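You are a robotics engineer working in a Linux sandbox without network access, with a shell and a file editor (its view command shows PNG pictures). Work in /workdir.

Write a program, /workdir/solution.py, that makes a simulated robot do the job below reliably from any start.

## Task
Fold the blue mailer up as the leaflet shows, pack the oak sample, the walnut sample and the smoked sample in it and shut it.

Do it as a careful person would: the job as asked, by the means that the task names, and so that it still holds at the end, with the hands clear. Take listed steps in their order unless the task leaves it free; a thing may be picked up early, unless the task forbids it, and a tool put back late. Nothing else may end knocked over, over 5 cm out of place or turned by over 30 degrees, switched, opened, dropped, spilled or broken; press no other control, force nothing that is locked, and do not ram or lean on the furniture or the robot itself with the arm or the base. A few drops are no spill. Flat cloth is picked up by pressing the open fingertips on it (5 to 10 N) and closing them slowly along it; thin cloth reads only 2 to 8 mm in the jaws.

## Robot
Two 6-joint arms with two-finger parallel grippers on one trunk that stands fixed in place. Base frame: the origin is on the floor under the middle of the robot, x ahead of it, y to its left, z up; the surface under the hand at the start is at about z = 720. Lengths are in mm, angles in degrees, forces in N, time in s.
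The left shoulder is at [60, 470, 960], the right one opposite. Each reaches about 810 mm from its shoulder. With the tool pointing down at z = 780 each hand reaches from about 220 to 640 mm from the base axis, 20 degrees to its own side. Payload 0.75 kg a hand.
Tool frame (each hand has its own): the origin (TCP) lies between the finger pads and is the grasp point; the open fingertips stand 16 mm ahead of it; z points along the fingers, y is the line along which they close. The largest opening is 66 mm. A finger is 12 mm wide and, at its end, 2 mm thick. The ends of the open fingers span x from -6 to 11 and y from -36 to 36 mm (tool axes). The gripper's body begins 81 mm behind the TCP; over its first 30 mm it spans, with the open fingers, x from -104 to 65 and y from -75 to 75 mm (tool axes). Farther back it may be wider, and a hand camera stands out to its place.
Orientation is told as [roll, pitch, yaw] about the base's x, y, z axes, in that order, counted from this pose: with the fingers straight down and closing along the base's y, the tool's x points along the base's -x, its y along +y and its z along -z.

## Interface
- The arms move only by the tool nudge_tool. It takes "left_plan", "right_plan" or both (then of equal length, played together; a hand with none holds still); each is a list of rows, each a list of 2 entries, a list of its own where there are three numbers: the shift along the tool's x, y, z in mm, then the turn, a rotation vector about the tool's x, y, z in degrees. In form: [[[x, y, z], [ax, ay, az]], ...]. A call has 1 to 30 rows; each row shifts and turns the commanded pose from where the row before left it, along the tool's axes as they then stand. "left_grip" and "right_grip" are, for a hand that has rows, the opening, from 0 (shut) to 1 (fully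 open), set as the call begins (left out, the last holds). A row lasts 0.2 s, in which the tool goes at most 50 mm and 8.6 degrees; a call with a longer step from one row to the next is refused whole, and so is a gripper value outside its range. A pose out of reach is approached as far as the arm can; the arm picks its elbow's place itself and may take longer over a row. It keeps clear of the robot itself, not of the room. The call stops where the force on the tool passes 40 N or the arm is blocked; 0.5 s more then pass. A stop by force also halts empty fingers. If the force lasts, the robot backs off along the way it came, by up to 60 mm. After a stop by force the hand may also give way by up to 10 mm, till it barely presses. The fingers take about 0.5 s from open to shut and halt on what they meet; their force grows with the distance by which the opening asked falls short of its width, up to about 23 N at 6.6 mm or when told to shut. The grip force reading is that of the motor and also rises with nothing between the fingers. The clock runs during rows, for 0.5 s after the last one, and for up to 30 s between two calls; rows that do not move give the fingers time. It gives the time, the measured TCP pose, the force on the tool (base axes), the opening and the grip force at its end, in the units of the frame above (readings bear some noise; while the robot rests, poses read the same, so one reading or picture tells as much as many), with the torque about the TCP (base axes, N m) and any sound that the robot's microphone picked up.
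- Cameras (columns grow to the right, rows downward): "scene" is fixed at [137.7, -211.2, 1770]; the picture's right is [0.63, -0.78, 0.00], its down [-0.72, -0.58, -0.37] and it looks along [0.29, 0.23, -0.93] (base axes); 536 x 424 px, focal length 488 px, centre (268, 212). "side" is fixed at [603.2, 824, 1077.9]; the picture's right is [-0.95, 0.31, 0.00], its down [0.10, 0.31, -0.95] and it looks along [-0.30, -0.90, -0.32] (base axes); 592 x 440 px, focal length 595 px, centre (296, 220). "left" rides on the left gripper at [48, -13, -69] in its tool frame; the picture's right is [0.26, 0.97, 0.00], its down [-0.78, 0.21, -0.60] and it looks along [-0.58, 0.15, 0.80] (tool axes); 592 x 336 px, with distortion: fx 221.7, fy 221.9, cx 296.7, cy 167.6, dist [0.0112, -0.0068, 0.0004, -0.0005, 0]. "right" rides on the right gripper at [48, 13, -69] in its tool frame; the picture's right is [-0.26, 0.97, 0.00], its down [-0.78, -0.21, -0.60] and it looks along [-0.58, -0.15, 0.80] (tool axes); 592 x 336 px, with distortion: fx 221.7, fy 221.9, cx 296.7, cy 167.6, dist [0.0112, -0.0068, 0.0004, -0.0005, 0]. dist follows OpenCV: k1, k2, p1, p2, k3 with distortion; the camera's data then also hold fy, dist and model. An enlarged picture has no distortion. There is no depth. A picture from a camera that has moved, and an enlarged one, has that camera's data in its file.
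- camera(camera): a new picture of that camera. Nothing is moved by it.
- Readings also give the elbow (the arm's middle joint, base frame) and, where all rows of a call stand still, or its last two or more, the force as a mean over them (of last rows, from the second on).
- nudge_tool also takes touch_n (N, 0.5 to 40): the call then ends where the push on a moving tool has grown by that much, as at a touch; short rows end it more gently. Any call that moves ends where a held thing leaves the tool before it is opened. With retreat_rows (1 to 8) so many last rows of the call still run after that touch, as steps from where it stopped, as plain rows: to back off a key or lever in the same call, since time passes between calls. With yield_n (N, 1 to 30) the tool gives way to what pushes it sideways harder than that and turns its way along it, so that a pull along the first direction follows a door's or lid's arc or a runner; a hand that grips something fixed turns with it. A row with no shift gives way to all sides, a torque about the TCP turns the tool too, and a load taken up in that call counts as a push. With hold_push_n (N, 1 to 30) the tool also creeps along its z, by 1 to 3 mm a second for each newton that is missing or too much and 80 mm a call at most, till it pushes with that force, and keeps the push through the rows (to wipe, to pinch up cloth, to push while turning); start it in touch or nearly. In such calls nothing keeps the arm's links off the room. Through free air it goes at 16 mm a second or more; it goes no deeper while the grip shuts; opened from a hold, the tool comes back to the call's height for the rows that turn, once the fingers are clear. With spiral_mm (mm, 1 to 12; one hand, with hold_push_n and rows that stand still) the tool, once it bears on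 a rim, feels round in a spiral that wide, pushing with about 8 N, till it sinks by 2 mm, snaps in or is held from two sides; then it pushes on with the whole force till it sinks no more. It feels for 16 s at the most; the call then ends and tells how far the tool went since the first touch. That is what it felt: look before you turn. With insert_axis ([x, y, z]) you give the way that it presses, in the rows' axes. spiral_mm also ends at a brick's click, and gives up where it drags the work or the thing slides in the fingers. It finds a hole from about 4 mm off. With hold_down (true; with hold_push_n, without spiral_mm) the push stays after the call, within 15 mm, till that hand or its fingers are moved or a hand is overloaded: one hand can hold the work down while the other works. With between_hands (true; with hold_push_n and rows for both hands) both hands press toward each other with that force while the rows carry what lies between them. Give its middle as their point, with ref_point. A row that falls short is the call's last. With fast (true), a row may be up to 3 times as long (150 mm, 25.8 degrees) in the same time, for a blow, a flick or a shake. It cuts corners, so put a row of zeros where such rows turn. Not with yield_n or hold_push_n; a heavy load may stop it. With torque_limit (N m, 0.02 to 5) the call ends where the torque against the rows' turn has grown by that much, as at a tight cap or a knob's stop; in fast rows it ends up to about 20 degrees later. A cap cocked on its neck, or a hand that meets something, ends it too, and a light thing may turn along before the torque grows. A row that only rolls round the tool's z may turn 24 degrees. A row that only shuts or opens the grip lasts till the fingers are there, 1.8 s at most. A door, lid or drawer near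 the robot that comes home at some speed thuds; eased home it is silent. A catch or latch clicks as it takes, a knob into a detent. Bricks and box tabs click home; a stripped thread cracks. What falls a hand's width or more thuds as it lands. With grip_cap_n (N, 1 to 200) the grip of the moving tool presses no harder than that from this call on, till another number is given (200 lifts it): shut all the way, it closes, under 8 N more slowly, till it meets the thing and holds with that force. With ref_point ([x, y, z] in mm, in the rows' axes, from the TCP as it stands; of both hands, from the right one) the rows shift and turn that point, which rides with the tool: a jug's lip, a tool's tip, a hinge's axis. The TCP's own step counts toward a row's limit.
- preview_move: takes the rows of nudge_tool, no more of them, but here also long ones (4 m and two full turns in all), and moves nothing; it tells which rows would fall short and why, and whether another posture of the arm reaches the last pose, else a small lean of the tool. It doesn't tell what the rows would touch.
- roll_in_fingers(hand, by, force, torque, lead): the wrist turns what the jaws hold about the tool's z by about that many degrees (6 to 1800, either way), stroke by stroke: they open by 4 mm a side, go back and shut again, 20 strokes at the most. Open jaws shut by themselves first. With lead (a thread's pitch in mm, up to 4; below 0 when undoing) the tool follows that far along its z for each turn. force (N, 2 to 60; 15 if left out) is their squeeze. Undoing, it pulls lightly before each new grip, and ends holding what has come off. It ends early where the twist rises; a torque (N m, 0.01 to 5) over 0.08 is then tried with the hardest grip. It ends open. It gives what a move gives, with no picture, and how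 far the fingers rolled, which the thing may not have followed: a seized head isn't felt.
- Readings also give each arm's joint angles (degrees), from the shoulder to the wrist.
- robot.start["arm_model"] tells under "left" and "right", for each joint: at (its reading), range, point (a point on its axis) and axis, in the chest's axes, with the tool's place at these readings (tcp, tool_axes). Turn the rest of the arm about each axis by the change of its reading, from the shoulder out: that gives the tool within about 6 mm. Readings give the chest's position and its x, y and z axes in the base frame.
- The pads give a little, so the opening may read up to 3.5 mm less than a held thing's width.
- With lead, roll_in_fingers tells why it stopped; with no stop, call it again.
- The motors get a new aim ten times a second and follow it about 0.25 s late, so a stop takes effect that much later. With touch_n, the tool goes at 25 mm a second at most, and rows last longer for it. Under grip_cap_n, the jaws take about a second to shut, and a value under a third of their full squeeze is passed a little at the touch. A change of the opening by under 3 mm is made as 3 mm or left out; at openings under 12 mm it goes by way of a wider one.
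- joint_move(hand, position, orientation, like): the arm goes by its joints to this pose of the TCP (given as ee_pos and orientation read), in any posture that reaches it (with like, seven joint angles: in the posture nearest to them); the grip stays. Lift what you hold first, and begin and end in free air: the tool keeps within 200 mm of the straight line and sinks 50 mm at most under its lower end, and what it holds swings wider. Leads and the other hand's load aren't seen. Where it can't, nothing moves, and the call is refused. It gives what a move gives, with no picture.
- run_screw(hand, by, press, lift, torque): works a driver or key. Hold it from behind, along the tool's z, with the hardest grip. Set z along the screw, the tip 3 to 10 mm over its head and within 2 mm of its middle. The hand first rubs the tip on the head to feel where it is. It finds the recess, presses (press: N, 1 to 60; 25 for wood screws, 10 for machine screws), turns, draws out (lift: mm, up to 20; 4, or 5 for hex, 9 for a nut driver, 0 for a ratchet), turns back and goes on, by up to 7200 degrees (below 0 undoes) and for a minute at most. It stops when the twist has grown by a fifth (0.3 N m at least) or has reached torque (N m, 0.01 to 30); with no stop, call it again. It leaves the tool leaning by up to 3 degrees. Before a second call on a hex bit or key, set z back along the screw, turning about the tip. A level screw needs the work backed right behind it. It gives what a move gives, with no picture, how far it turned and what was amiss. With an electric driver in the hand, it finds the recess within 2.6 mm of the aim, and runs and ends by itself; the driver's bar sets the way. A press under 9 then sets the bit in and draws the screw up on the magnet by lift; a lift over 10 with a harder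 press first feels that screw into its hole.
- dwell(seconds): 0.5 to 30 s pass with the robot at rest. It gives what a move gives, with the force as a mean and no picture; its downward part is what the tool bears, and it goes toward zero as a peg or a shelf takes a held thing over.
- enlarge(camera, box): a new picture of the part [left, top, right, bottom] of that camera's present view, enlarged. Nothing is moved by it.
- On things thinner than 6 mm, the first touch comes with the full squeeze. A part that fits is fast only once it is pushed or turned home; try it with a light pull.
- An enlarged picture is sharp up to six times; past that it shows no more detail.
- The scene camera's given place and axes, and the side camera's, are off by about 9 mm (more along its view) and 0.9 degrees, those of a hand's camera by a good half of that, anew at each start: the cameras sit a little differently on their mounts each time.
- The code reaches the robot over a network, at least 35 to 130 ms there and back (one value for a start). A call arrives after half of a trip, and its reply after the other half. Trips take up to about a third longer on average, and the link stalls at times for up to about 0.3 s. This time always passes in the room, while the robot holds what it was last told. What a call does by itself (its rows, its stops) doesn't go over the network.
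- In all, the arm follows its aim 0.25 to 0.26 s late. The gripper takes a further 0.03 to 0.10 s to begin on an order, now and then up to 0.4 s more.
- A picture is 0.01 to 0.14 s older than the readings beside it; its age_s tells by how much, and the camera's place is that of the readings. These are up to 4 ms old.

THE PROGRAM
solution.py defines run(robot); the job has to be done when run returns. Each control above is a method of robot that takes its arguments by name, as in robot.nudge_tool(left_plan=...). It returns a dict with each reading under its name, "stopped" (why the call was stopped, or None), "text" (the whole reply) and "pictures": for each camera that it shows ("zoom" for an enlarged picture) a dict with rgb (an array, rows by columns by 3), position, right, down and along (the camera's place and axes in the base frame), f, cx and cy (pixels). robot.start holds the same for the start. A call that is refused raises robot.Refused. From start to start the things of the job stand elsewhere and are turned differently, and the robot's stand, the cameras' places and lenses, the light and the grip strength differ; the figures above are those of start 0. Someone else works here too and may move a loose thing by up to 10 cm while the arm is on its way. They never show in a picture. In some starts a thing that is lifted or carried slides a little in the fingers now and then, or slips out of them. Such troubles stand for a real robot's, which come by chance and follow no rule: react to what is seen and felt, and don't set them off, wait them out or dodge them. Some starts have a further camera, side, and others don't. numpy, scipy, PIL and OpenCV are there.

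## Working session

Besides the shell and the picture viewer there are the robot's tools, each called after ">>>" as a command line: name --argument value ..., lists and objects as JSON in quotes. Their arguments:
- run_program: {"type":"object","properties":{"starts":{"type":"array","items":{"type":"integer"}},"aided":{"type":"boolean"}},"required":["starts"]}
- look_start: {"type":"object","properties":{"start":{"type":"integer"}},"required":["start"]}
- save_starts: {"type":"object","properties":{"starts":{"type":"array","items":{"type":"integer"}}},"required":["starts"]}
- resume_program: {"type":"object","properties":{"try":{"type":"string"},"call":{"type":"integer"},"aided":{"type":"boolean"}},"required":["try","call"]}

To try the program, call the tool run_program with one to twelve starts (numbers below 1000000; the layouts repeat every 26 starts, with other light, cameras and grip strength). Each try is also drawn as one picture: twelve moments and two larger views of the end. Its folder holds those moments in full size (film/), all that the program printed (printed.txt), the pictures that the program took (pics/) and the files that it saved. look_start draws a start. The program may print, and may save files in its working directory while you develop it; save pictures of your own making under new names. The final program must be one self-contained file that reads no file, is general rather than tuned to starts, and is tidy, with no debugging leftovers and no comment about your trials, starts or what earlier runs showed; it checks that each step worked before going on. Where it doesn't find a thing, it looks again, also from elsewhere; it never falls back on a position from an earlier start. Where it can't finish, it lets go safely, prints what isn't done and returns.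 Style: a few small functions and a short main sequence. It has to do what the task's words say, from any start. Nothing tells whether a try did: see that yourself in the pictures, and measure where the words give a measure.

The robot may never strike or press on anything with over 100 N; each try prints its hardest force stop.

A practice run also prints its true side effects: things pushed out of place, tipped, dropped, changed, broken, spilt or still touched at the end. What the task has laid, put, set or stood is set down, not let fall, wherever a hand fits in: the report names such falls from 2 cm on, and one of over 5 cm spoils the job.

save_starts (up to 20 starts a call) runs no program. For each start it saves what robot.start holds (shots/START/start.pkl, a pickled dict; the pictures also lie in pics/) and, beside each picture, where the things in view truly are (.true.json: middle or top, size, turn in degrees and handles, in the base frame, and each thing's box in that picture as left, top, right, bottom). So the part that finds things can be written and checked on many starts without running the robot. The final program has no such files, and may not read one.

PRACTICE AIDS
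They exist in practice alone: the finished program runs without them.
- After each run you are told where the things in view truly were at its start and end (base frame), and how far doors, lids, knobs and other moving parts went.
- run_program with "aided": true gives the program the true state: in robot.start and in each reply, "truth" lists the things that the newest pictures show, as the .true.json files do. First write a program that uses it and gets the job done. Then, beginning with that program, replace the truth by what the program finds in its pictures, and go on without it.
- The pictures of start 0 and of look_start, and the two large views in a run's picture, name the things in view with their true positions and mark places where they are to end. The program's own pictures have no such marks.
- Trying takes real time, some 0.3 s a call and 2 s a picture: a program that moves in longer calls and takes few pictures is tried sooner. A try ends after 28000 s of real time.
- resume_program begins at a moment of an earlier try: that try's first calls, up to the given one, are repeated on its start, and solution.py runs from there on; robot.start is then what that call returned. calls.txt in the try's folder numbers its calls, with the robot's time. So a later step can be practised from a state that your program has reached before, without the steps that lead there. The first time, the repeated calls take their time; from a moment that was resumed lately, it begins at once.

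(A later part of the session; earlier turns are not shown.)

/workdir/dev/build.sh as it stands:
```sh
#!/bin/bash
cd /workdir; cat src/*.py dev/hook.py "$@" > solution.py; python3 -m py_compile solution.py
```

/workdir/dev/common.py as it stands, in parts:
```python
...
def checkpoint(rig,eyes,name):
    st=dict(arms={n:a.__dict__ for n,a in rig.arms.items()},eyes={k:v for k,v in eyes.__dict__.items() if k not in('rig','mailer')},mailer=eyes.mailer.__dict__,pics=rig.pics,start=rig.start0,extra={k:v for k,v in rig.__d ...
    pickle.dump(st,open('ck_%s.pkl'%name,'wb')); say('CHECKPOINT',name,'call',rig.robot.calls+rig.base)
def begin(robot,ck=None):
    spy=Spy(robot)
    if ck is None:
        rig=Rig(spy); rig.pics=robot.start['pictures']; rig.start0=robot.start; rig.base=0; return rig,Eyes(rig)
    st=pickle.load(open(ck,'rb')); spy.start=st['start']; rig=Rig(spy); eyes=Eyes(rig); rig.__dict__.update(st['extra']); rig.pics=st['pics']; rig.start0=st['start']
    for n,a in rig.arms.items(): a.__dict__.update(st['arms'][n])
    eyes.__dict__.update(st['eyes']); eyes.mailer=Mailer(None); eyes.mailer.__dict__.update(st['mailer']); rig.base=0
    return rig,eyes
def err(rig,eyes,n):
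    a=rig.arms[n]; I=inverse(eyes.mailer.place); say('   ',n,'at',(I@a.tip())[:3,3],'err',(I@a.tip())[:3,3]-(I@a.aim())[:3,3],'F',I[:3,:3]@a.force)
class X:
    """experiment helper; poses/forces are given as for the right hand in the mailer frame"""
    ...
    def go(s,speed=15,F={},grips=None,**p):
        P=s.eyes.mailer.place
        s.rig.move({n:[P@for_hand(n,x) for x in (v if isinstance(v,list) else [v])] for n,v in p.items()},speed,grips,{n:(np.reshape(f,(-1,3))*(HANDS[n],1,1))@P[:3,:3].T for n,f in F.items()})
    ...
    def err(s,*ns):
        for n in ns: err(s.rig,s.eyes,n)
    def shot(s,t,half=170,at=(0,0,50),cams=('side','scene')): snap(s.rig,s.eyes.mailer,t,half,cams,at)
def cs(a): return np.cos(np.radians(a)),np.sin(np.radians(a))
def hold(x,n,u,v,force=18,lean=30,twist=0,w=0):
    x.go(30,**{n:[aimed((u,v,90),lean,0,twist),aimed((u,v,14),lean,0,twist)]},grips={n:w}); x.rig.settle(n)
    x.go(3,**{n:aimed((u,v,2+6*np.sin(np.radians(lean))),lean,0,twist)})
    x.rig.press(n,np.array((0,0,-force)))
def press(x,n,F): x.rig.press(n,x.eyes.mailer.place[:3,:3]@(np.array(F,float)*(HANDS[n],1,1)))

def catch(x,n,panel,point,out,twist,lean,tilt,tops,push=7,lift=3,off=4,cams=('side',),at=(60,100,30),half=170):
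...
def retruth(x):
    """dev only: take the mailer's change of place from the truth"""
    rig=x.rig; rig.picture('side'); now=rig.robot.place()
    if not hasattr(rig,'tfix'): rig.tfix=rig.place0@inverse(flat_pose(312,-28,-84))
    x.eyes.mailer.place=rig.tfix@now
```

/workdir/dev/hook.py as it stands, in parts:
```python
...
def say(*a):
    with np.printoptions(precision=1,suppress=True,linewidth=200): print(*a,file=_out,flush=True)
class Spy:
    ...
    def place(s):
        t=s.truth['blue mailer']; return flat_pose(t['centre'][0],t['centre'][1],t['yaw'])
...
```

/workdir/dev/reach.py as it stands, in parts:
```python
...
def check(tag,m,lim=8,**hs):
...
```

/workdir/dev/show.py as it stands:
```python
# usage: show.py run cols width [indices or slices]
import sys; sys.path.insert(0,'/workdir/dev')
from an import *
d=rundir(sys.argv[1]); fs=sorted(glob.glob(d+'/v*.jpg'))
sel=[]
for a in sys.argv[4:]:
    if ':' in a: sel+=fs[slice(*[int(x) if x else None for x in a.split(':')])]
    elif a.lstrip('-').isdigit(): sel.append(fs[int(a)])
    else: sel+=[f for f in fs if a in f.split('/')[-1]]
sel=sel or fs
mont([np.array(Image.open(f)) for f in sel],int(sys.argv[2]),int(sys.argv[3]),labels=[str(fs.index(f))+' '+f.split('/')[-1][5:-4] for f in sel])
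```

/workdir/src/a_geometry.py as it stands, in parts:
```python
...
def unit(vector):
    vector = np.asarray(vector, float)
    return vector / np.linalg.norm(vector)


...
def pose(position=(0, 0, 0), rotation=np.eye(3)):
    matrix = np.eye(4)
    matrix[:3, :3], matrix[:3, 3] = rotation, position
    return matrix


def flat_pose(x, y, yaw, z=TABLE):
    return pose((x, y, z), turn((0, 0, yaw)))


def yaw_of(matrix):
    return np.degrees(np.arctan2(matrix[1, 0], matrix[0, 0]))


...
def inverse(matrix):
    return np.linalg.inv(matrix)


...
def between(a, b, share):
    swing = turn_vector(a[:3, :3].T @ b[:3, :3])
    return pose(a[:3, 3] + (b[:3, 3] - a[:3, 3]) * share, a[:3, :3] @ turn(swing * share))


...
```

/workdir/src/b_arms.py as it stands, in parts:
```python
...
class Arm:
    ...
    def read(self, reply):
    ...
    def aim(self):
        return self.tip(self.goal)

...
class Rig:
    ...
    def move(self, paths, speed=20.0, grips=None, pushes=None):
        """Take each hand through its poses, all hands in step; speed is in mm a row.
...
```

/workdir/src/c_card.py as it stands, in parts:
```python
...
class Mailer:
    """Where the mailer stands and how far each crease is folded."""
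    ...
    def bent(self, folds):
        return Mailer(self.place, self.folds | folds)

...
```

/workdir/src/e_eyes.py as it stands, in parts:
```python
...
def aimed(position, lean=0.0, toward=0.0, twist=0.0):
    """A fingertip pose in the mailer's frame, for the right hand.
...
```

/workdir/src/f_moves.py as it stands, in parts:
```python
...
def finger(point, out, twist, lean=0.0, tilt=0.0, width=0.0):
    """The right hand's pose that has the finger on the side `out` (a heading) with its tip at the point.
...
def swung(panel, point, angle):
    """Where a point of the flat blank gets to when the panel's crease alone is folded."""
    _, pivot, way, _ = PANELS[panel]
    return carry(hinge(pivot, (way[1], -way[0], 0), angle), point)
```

View /workdir/dev/a.png

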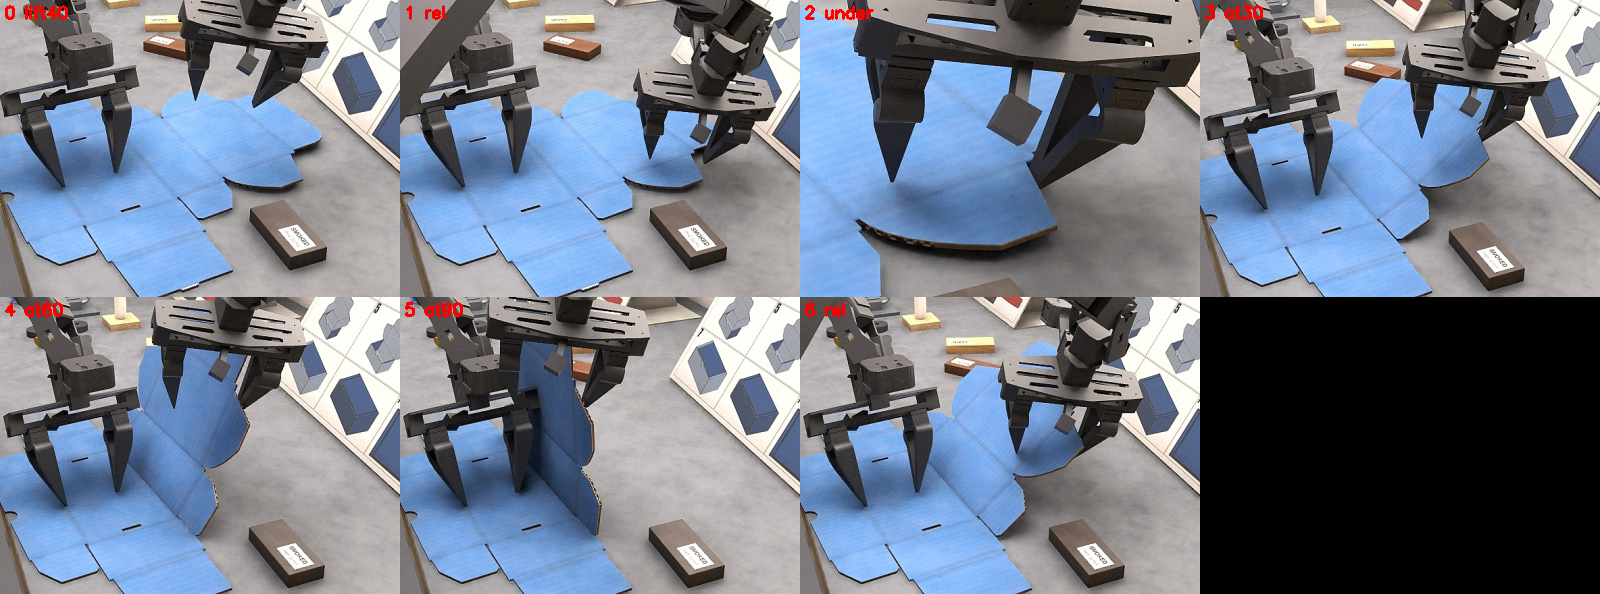

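```bash
cd /workdir; tail -3 runs/019_start25/calls.txt | cut -c1-150
cat >> dev/common.py <<'E'
def drag(x,n,to,force=6):
    rig=x.rig; a=rig.arms[n]; P=x.eyes.mailer.place; T=to@inverse(P)@a.aim(); d=unit(T[:3,3]-a.aim()[:3,3])
    rig.press(n,np.array((0,0,-force)))
    rig.move({n:[between(a.aim(),T,0.1),T]},8,pushes={n:(0,0,-force)+0.5*force*d}); rig.press(n,np.array((0,0,-force)))
    retruth(x); say('dragged',x.eyes.mailer.place[:3,3],yaw_of(x.eyes.mailer.place))
def unhold(x,n,up=80):
    x.rig.press(n,np.zeros(3)); x.rig.move({n:pose((0,0,up))@x.rig.arms[n].aim()},20)
E
cat > dev/e10.py <<'E'

def run(robot):
    rig,eyes=begin(robot,'/workdir/runs/019_start25/ck_a.pkl'); x=X(rig,eyes)
    f=lambda p,w=66,lean=10,tilt=20: finger(p,71,-19,lean,tilt,w); P=np.array((92,200.8,0.3))
    x.go(15,right=f(swung('back',P+(70,-17,0),20)+(0,0,20)))
    x.go(30,right=f(swung('back',P+(100,-60,0),20)+(0,0,60)))
    drag(x,'left',flat_pose(385,0,-90)); x.shot('dragged',200,(0,50,60))
    unhold(x,'left'); retruth(x)
    hold(x,'left',170,0,12,lean=20,w=60); retruth(x)
    x.go(20,right=[f(swung('back',P+(70,-17,0),22)),f(swung('back',P+(0,-17,0),22))])
    for A in((40,60,80,100),(120,140),(150,160),(165,170),(175,)):
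        x.go(8,right=[f(swung('back',P+(-2,-25,0),a),66,10,25) for a in A],F={'right':[(0,-1.5*cs(a)[1],1.2*cs(a)[0]) for a in A]}); x.err('right'); x.shot('at%d'%A[-1],170,(0,0,60),('side',))
    x.go(8,right=[f(swung('back',P+(-2,-25,0),a),66,10,25) for a in range(160,50,-20)],F={'right':(0,0,0)}); x.shot('rel',170,(0,30,80),('side',))
    checkpoint(rig,eyes,'a')
E
cat > /tmp/t.py <<'E'
exec(open('/workdir/dev/reach.py').read())
m=Mailer(flat_pose(385,0,-90)); P=np.array((92,200.8,0.3))
for a in (22,36,60,100,140,170):
    check(str(a),m.bent({'back':max(a,36)}),left=(aimed((170,0,4),20,0,0),60),right=(finger(swung('back',P+(-2,-25,-3),a),71,-19,10,25,66),66))
check('drag',m.bent({'back':36}),left=(aimed((-15,-20,4),30,0,0),60))
E
python3 /tmp/t.py; dev/build.sh dev/common.py dev/e10.py
```

```text
99 113.9 s enlarge
100 118.7 s nudge_tool
101 118.8 s enlarge
22 | left [ 35  35 109  35  29 -85] | f--left inner -1 | f+-left inner -1 | right [ 33  55  58  28  56 -50] | f--lid 8 | f--right wing -1 | hands D405/rail 114
36 | left [ 35  35 109  35  29 -85] | f--left inner -1 | f+-left inner -1 | right [ 33  50  63  28  56 -49] | f--lid 3 | f--right wing -3 | hands D405/rail 116
60 | left [ 35  35 109  35  29 -85] | f--left inner -1 | f+-left inner -1 | right [ 36  40  74  28  54 -47] | f--lid 4 | f--right wing -6 | hands D405/D405 124
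100 | left [ 35  35 109  35  29 -85] | f--left inner -1 | f+-left inner -1 | D405-left wing 1 | right [ 42  27  93  29  45 -45] | f--lid 7 | f--right wing 3 | hands D405/D405 138
140 | left [ 35  35 109  35  29 -85] | f--left inner -1 | f+-left inner -1 | right [ 49  24 109  35  32 -47] | f--lid 7 | f--right wing 3 | f+-tuck -9 | hands D405/D405 112
170 | left [ 35  35 109  35  29 -85] | f--left inner -1 | f+-left inner -1 | right [ 53  30 114  49  22 -60] | f--lid 7 | f--right wing 3 | f+-tuck 3 | hands D405/D405 112
drag | left [ 51  49  84  39  30 -70] | f--floor -1 | f--front -0 | f+-floor -1
```

```bash
cd /workdir; sed -i 's/finger(p,71,-19,lean,tilt,w); P=np.array((92,200.8,0.3))/finger(p,90,0,lean,tilt,w); P=np.array((104,200.8,0.3))/' dev/e10.py;  dev/build.sh dev/common.py dev/e10.py
```

```text
(no output)
```

>>> resume_program --try "019_start25" --call 101 --aided true

```text
start 25: the program ran to its end; ended at 160 s after 31 calls; force stops 0; side effects: post box right dust is still touched; post box left inner is still touched; picture: runs/020_start25/film.png
truly, at the start (base frame, mm): blue mailer middle [312.0, -28.0, 721.0], turned -84.0 degrees; oak sample middle [549.0, 376.0, 728.0], turned 162.0 degrees; blue mailer inside top [316.0, -27.0, 723.0], turned -84.0 degrees; walnut sample middle [514.0, 273.0, 728.0], turned 127.0 degrees; smoked sample middle [447.0, -216.0, 728.0], turned -90.0 degrees; blue mailer right outer wall middle [324.0, -146.0, 721.0], turned to -0.0 degrees (shut 90.0, open 0.0); blue mailer back wall middle [393.0, -19.0, 721.0], turned to -0.0 degrees (shut 90.0, open 0.0); blue mailer right back ear middle [403.0, -126.0, 721.0], turned to 0.0 degrees (shut 90.0, open 0.0); blue mailer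 right wall top middle [327.0, -180.0, 721.0], turned to -0.0 degrees (shut 90.0, open 0.0); blue mailer front wall middle [230.0, -36.0, 721.0], turned to 0.0 degrees (shut 90.0, open 0.0); blue mailer right front ear middle [242.0, -143.0, 721.0], turned to -0.0 degrees (shut 90.0, open 0.0); blue mailer right inner wall middle [330.0, -212.0, 721.0], turned to -0.0 degrees (shut 90.0, open 0.0); blue mailer lid middle [473.0, -11.0, 721.0], turned to -0.0 degrees (shut 90.0, open 0.0); blue mailer right lid wing middle [483.0, -110.0, 721.0], turned to 0.0 degrees (shut 90.0, open 0.0); blue mailer left inner wall middle [293.0, 157.0, 721.0], turned to -0.0 degrees (shut 90.0, open 0.0); blue mailer left back ear middle [381.0, 87.0, 721.0], turned to 0.0 degrees (shut 90.0, open 0.0)
truly, at the end (base frame, mm): blue mailer middle [365.0, -12.0, 722.0], turned -89.0 degrees; oak sample middle [549.0, 376.0, 728.0], turned 162.0 degrees; blue mailer inside top [369.0, -12.0, 723.0], turned -89.0 degrees; walnut sample middle [514.0, 273.0, 728.0], turned 127.0 degrees; smoked sample middle [447.0, -216.0, 728.0], turned -90.0 degrees; blue mailer left inner wall middle [363.0, 174.0, 721.0], turned to 0.8 degrees (shut 90.0, open 0.0); blue mailer left wall top middle [363.0, 141.0, 721.0], turned to -0.7 degrees (shut 90.0, open 0.0); blue mailer right lid wing middle [424.0, -110.0, 830.0], turned to 8.8 degrees (shut 90.0, open 0.0); blue mailer left outer wall middle [363.0, 107.0, 722.0], turned to -0.0 degrees (shut 90.0, open 0.0); blue mailer left back ear middle [423.0, 96.0, 749.0], turned to -1.4 degrees (shut 90.0, open 0.0); blue mailer right back ear middle [425.0, -119.0, 749.0], turned to -1.4 degrees (shut 90.0, open 0.0); blue mailer lid middle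 [426.0, -11.0, 830.0], turned to 21.4 degrees (shut 90.0, open 0.0); blue mailer left front ear middle [283.0, 95.0, 722.0], turned to 0.6 degrees (shut 90.0, open 0.0); blue mailer tuck flap middle [418.0, -11.0, 906.0], turned to -0.2 degrees (shut 90.0, open 0.0); blue mailer left lid wing middle [425.0, 88.0, 830.0], turned to -0.1 degrees (shut 90.0, open 0.0); blue mailer back wall middle [424.0, -11.0, 751.0], turned to 75.0 degrees (shut 90.0, open 0.0)
truly, parts that move: blue mailer right outer wall turns from 90 (shut) to 0 (open) degrees: -0 at the start, -0 to 0.1 on the way, 0.1 at the end; blue mailer back wall turns from 90 (shut) to 0 (open) degrees: -0 at the start, -0 to 83.5 on the way, 75 at the end; blue mailer right back ear turns from 90 (shut) to 0 (open) degrees: 0 at the start, -1.4 to 0 on the way, -1.4 at the end; blue mailer right wall top turns from 90 (shut) to 0 (open) degrees: -0 at the start, -0 to -0 on the way, 0 at the end; blue mailer front wall turns from 90 (shut) to 0 (open) degrees: 0 at the start, 0 to 0.1 on the way, 0.1 at the end; blue mailer right front ear turns from 90 (shut) to 0 (open) degrees: -0 at the start, -0.2 to 0.1 on the way, -0.2 at the end; blue mailer right inner wall turns from 90 (shut) to 0 (open) degrees: -0 at the start, -0 to -0 on the way, 0 at the end; blue mailer lid turns from 90 (shut) to 0 (open) degrees: -0 at the start, -0.4 to 28.6 on the way, 21.4 at the end
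```

```bash
cd /workdir; cat runs/020_start25/log.txt; python3 dev/show.py 020 4 400
```

```text
dragged [370.2  -8.7 720. ] -88.95784833594944
#8 dragged bw=32.4 rlw=1.3 box [[364.0, -12.0, 721.0], -89.0, 0]
    right at [ 96.2  -4.1 129.7] err [-0.4 -3.1 -2.6] F [-6.4  8.9 -4.1]
#20 at100 liw=0.9 lid=4.5 rlw=5.6 tf=-0.3 box [[365.0, -12.0, 724.0], -89.0, 1]
    right at [ 97.1 -75.1  90.3] err [ 0.5 -0.1 -0.2] F [-3.7  5.6 -0.1]
#22 at140 lbe=-0.7 lfe=0.6 liw=0.8 lwt=-0.6 lid=7.1 rlw=7.1 tf=-0.3 box [[365.0, -12.0, 722.0], -89.0, 0]
    right at [ 96.9 -92.2  53.3] err [ 0.3  4.7 -0.1] F [-0.8  3.2  5.4]
#24 at160 lbe=-6.8 lfe=0.6 liw=0.8 lwt=-0.6 lid=28.6 rlw=21.3 tf=-0.3 box [[365.0, -12.0, 722.0], -89.0, 0]
    right at [ 98.2 -97.1  30.8] err [ 1.7  5.7 -1.7] F [0.5 3.7 5.6]
#26 at170 lbe=-11.5 lfe=0.6 liw=0.8 lwt=-0.7 rlw=24.2 box [[365.0, -12.0, 722.0], -89.0, 0]
    right at [ 98.4 -98.7  23.4] err [1.8 5.6 1.6] F [ 3.5  1.9 12.6]
#28 at175 lbe=-13.4 lfe=0.6 liw=0.8 lwt=-0.7 rlw=23.5 box [[365.0, -12.0, 721.0], -89.0, 0]
#31 rel bw=75.1 lbe=-1.4 lfe=0.6 liw=0.8 lwt=-0.7 lid=21.4 rbe=-1.4 rlw=8.8 box [[365.0, -12.0, 722.0], -89.0, 0]
CHECKPOINT a call 31
```

View /workdir/dev/a.png

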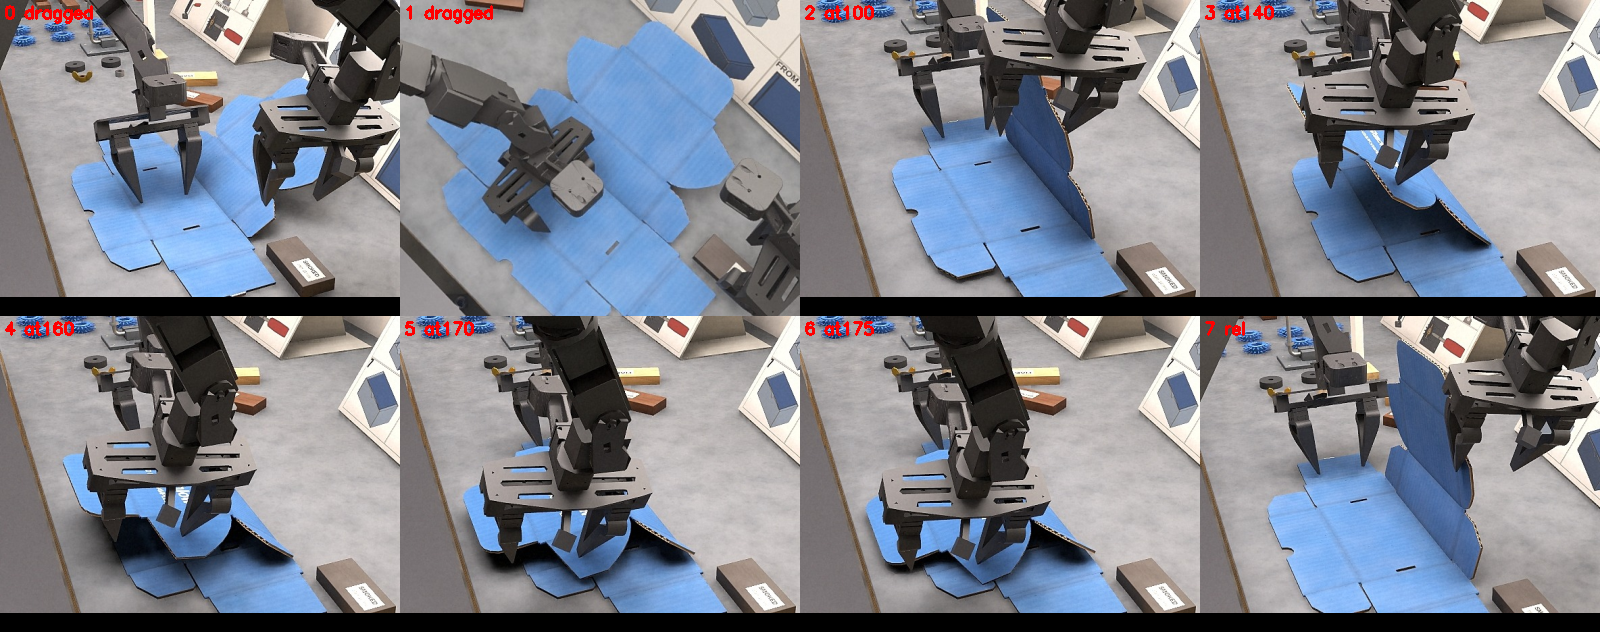

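```bash
cd /workdir
cat > dev/e10.py <<'E'

def run(robot):
    rig,eyes=begin(robot,'/workdir/runs/019_start25/ck_a.pkl'); x=X(rig,eyes)
    f=lambda p,w=66,lean=10,tilt=20: finger(p,71,-19,lean,tilt,w); P=np.array((92,200.8,0.3))
    x.go(15,right=f(swung('back',P+(70,-17,0),20)+(0,0,20)))
    x.go(30,right=f(swung('back',P+(100,-60,0),20)+(0,0,60)))
    drag(x,'left',flat_pose(405,10,-90))
    unhold(x,'left',30); retruth(x)
    hold(x,'left',0,18,18,w=50); retruth(x)
    f,P=catch(x,'right','front',(28,-112.8),-90,0,10,20,(15,40),push=9,lift=3.5,at=(30,-100,20),half=80)
    x.go(4,right=[f(swung('front',P,a)) for a in(25,15)],F={'right':[(0,4,0),(0,0,0)]})
    x.go(4,right=[f(swung('front',P+(0,-10,0),a)) for a in(15,0)]); x.shot('rel',80,(30,-100,20),('side',))
    checkpoint(rig,eyes,'a'); retruth(x)
    x.go(4,right=f(P+(0,3,0))); x.shot('under',80,(30,-100,20),('side',))
    for A in((10,20,30),(45,60),(75,90),(105,120),(135,),(150,),(165,),(175,)):
        x.go(6,right=[finger(swung('front',P+(15,4+min(a,60)/5,-1),a),-90,0,10,30,66 if a<70 else 0) for a in A],F={'right':[(0,3*cs(a)[1],3*cs(a)[0]) for a in A]},grips={'right':66 if A[0]<70 else 0}); x.err('right'); x.shot('at%d'%A[-1],100,(30,-50,30),('side',))
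    x.go(8,right=[finger(swung('front',P+(15,16,-1),a),-90,0,10,30,0) for a in range(160,30,-20)],F={'right':(0,0,0)}); x.shot('rel',100,(30,-50,30),('side',))
    checkpoint(rig,eyes,'b')
E
cat > /tmp/t.py <<'E'
exec(open('/workdir/dev/reach.py').read())
m=Mailer(flat_pose(385,0,-90),{'back':33}); P=np.array((28,-112.8,0.3))
check('c',m,left=(aimed((0,18,6),30,0,0),50),right=(finger(P,-90,0,10,20,66),66))
for a in (30,60,90,120,150,175):
    w=66*(a<70)
    check(str(a),m.bent({'front':a}),left=(aimed((0,18,6),30,0,0),50),right=(finger(swung('front',P+(15,4+min(a,60)/5,-1),a),-90,0,10,30,w),w))
E
python3 /tmp/t.py; dev/build.sh dev/common.py dev/e10.py
```

```text
c | left [ 47  50  79  38  34 -72] | f--floor 0 | f+-floor 0 | f+-back 4 | right [ 61  39 100   4  19 -35] | f+-front 0 | hands f-/f- 18
30 | left [ 47  50  79  38  34 -72] | f--floor 0 | f+-floor 0 | f+-back 4 | right [ 55  33 109  52  12 -87] | f+-front -2 | hands D405/f- 17
60 | left [ 47  50  79  38  34 -72] | f--floor 0 | f+-floor 0 | f+-back 4 | right [ 53  33 106  43  15 -80] | f+-front -5 | hands D405/f- 11
90 | left [ 47  50  79  38  34 -72] | f--floor 0 | f+-floor 0 | f+-back 4 | right [ 54  32 108  44  14 -79] | f--front -5 | f+-front 1 | hands D405/rail 16
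120 | left [ 47  50  79  38  34 -72] | f--floor 0 | f--front -14 | f+-floor 0 | f+-back 4 | right [ 51  34 104  43  16 -81] | f--front -1 | f+-front 1 | hands D405/f- 14
150 | left [ 47  50  79  38  34 -72] | f--floor 0 | f--front -6 | f+-floor 0 | f+-back 4 | cam-front 6 | cam-left front ear 4 | right [ 50  38 101  46  17 -85] | f--front 0 | f+-front 1 | hands D405/D405 5
175 | left [ 47  50  79  38  34 -72] | f--floor 0 | f--front -1 | f+-floor 0 | f+-back 4 | right [ 49  41  99  50  16 -90] | f--floor 5 | f--front 1 | f+-floor 4 | f+-front 1 | hands D405/D405 0
```

```bash
cd /workdir; python3 - <<'E'
s=open('dev/e10.py').read()
i=s.index("    for A in((10,20,30)")
s=s[:i]+'''    g=lambda a,w: finger(swung('front',P+(0,4+min(a,60)/5,-1),a),-90,0,10,20,w)
    for A in((10,20,30),(45,60),(75,90)):
        x.go(6,right=[g(a,66) for a in A],F={'right':[(0,3*cs(a)[1],3*cs(a)[0]) for a in A]}); x.err('right'); x.shot('at%d'%A[-1],100,(30,-50,30),('side',))
    x.go(8,right=[g(a,66) for a in(70,50,30,20)],F={'right':(0,0,0)}); x.shot('rel',100,(30,-50,30),('side',))
    unhold(x,'left',20); hold(x,'left',45,36,15,35); retruth(x)
    g=lambda a: finger(swung('front',(40,-98,-1),a),-90,0,10,20,0)
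    x.go(8,right=g(15),grips={'right':0})
    for A in((40,60,80,100,120),(135,),(150,),(165,),(175,)):
        x.go(6,right=[g(a) for a in A],F={'right':[(0,3*cs(a)[1],3*cs(a)[0]) for a in A]}); x.err('right'); x.shot('at%d'%A[-1],100,(30,-50,30),('side',))
    x.go(8,right=[g(a) for a in range(160,19,-20)],F={'right':(0,0,0)}); x.shot('rel',100,(30,-50,30),('side',))
    checkpoint(rig,eyes,'b')
'''
open('dev/e10.py','w').write(s)
E
dev/build.sh dev/common.py dev/e10.py
```

```text
(no output)
```

>>> resume_program --try "019_start25" --call 101 --aided true

```text
start 25: the program crashed; ended at 158 s after 37 calls; force stops 1, the hardest at 40 N; side effects: post box is still touched; post box front is still touched; picture: runs/021_start25/film.png
truly, at the start (base frame, mm): blue mailer middle [312.0, -28.0, 721.0], turned -84.0 degrees; oak sample middle [549.0, 376.0, 728.0], turned 162.0 degrees; blue mailer inside top [316.0, -27.0, 723.0], turned -84.0 degrees; walnut sample middle [514.0, 273.0, 728.0], turned 127.0 degrees; smoked sample middle [447.0, -216.0, 728.0], turned -90.0 degrees; blue mailer right outer wall middle [324.0, -146.0, 721.0], turned to -0.0 degrees (shut 90.0, open 0.0); blue mailer back wall middle [393.0, -19.0, 721.0], turned to -0.0 degrees (shut 90.0, open 0.0); blue mailer right back ear middle [403.0, -126.0, 721.0], turned to 0.0 degrees (shut 90.0, open 0.0); blue mailer right wall top middle [327.0, -180.0, 721.0], turned to -0.0 degrees (shut 90.0, open 0.0); blue mailer front wall middle [230.0, -36.0, 721.0], turned to 0.0 degrees (shut 90.0, open 0.0); blue mailer right front ear middle [242.0, -143.0, 721.0], turned to -0.0 degrees (shut 90.0, open 0.0); blue mailer right inner wall middle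 [330.0, -212.0, 721.0], turned to -0.0 degrees (shut 90.0, open 0.0); blue mailer lid middle [473.0, -11.0, 721.0], turned to -0.0 degrees (shut 90.0, open 0.0); blue mailer right lid wing middle [483.0, -110.0, 721.0], turned to 0.0 degrees (shut 90.0, open 0.0); blue mailer left inner wall middle [293.0, 157.0, 721.0], turned to -0.0 degrees (shut 90.0, open 0.0); blue mailer left back ear middle [381.0, 87.0, 721.0], turned to 0.0 degrees (shut 90.0, open 0.0)
truly, at the end (base frame, mm): blue mailer middle [385.0, -4.0, 722.0], turned -89.0 degrees; oak sample middle [549.0, 376.0, 728.0], turned 162.0 degrees; blue mailer inside top [389.0, -4.0, 724.0], turned -89.0 degrees; walnut sample middle [514.0, 273.0, 728.0], turned 127.0 degrees; smoked sample middle [456.0, -216.0, 728.0], turned -92.0 degrees; blue mailer front wall middle [315.0, -6.0, 746.0], turned to 50.4 degrees (shut 90.0, open 0.0); blue mailer back wall middle [463.0, -2.0, 738.0], turned to 32.4 degrees (shut 90.0, open 0.0); blue mailer right front ear middle [318.0, -113.0, 745.0], turned to 0.0 degrees (shut 90.0, open 0.0); blue mailer left back ear middle [459.0, 105.0, 737.0], turned to 0.0 degrees (shut 90.0, open 0.0); blue mailer left outer wall middle [382.0, 115.0, 722.0], turned to 0.4 degrees (shut 90.0, open 0.0); blue mailer right outer wall middle [388.0, -123.0, 722.0], turned to 0.6 degrees (shut 90.0, open 0.0); blue mailer right back ear middle [464.0, -110.0, 737.0], turned to 0.0 degrees (shut 90.0, open 0.0); blue mailer lid middle [531.0, 0.0, 780.0], turned to -0.0 degrees (shut 90.0, open 0.0); blue mailer left front ear middle [313.0, 102.0, 745.0], turned to 0.0 degrees (shut 90.0, open 0.0); blue mailer left wall top middle [381.0, 149.0, 723.0], turned to -0.0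 degrees (shut 90.0, open 0.0); blue mailer right wall top middle [389.0, -157.0, 723.0], turned to 0.1 degrees (shut 90.0, open 0.0)
truly, parts that move: blue mailer right outer wall turns from 90 (shut) to 0 (open) degrees: -0 at the start, -0 to 0.6 on the way, 0.6 at the end; blue mailer back wall turns from 90 (shut) to 0 (open) degrees: -0 at the start, -0 to 36.5 on the way, 32.4 at the end; blue mailer right back ear turns from 90 (shut) to 0 (open) degrees: 0 at the start, 0 to 0 on the way, 0 at the end; blue mailer right wall top turns from 90 (shut) to 0 (open) degrees: -0 at the start, -0 to 0.1 on the way, 0.1 at the end; blue mailer front wall turns from 90 (shut) to 0 (open) degrees: 0 at the start, 0 to 53.2 on the way, 50.4 at the end; blue mailer right front ear turns from 90 (shut) to 0 (open) degrees: -0 at the start, -0 to -0 on the way, 0 at the end; blue mailer right inner wall turns from 90 (shut) to 0 (open) degrees: -0 at the start, -0 to -0 on the way, 0 at the end; blue mailer lid turns from 90 (shut) to 0 (open) degrees: -0 at the start, -0 to 0.9 on the way, -0 at the end
Traceback (most recent call last):
  File "solution.py", line 767, in run
    x.go(6,right=[g(a,66) for a in A],F={'right':[(0,3*cs(a)[1],3*cs(a)[0]) for a in A]}); x.err('right'); x.shot('at%d'%A[-1],100,(30,-50,30),('side',))
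    ~~~~^^^^^^^^^^^^^^^^^^^^^^^^^^^^^^^^^^^^^^^^^^^^^^^^^^^^^^^^^^^^^^^^^^^^^^^^^^^^^^^^^
  File "solution.py", line 715, in go
    s.rig.move({n:[P@for_hand(n,x) for x in (v if isinstance(v,list) else [v])] for n,v in p.items()},speed,grips,{n:(np.reshape(f,(-1,3))*(HANDS[n],1,1))@P[:3,:3].T for n,f in F.items()})
    ~~~~~~~~~~^^^^^^^^^^^^^^^^^^^^^^^^^^^^^^^^^^^^^^^^^^^^^^^^^^^^^^^^^^^^^^^^^^^^^^^^^^^^^^^^^^^^^^^^^^^^^^^^^^^^^^^^^^^^^^^^^^^^^^^^^^^^^^^^^^^^^^^^^^^^^^^^^^^^^^^^^^^^^^^^^^^^^^^^^^^^^^
  File "solution.py", line 231, in move
    self.send({name: [self.arms[name].row_to(*step) for step in track[1:]]
    ~~~~~~~~~^^^^^^^^^^^^^^^^^^^^^^^^^^^^^^^^^^^^^^^^^^^^^^^^^^^^^^^^^^^^^
  File "solution.py", line 199, in send
    self.take(self.robot.nudge_tool(**arguments))
    ~~~~~~~~~^^^^^^^^^^^^^^^^^^^^^^^^^^^^^^^^^^^^
  File "solution.py", line 677, in _logged
    try: _take(self,reply)
         ~~~~~^^^^^^^^^^^^
  File "solution.py", line 208, in take
    raise Trouble(reply["stopped"])
<run_path>.Trouble: stopped in row 2 (left hand): the force on the tool passed its limit at 40 N (the readings are from after the stop) (hand on the other arm); the commanded pose is now the measured one
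```

```bash
cd /workdir; cat runs/021_start25/log.txt; python3 dev/show.py 021 5 320
```

```text
dragged [387.2  -1.7 720. ] -88.95784833594944
landed [-1.1 -3.6  0.7]
butted [-1.9  1.2  0.7] -1.2140498102427417
    left at [ 0.4 20.6  6.2] err [1.7 2.6 1.2] F [-0.6 -0.2 26.5]
    right at [ 20.4 -79.5   8.9] err [-1.9  1.2  0.8] F [  9.9 -17.4   7.5]
    right at [ 20.2 -78.1  21.1] err [-2.2  0.7 -2.9] F [ -2.5 -10.9  -8.3]
#24 lift15 bw=32.1 fw=11.8 low=0.4 row=0.3 box [[382.0, -5.0, 721.0], -89.0, 0]
    right at [ 20.7 -66.9  45.7] err [-1.7  0.2 -2.1] F [ -1.4 -12.4  -4.1]
#26 lift40 bw=32.1 fw=37.4 low=0.4 row=0.3 box [[383.0, -5.0, 721.0], -89.0, 0]
#29 rel bw=32.1 fw=15.3 low=0.4 row=0.3 box [[383.0, -5.0, 721.0], -89.0, 0]
CHECKPOINT a call 29
#32 under bw=32.1 fw=15.3 low=0.4 row=0.3 box [[383.0, -5.0, 721.0], -89.0, 0]
    right at [ 20.7 -66.1  31.3] err [-1.7 -1.2 -1.7] F [-1.4 -3.1 -9.6]
#34 at30 bw=32.1 fw=36.6 low=0.4 row=0.3 box [[383.0, -5.0, 721.0], -89.0, 0]
    right at [ 21.1 -53.9  43.1] err [ -1.3 -10.   -4.2] F [ 10.9 -14.7   0.1]
#36 at60 bw=32.1 fw=53.2 low=0.4 box [[383.0, -5.0, 721.0], -89.0, 0]
   #37 stops so far: 1, the hardest at 40 N stopped in row 2 (left hand): the force on the tool passed its limit at 40 N (the readings are from after the stop) (hand on the other arm); the commanded pose is now the measured one
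```

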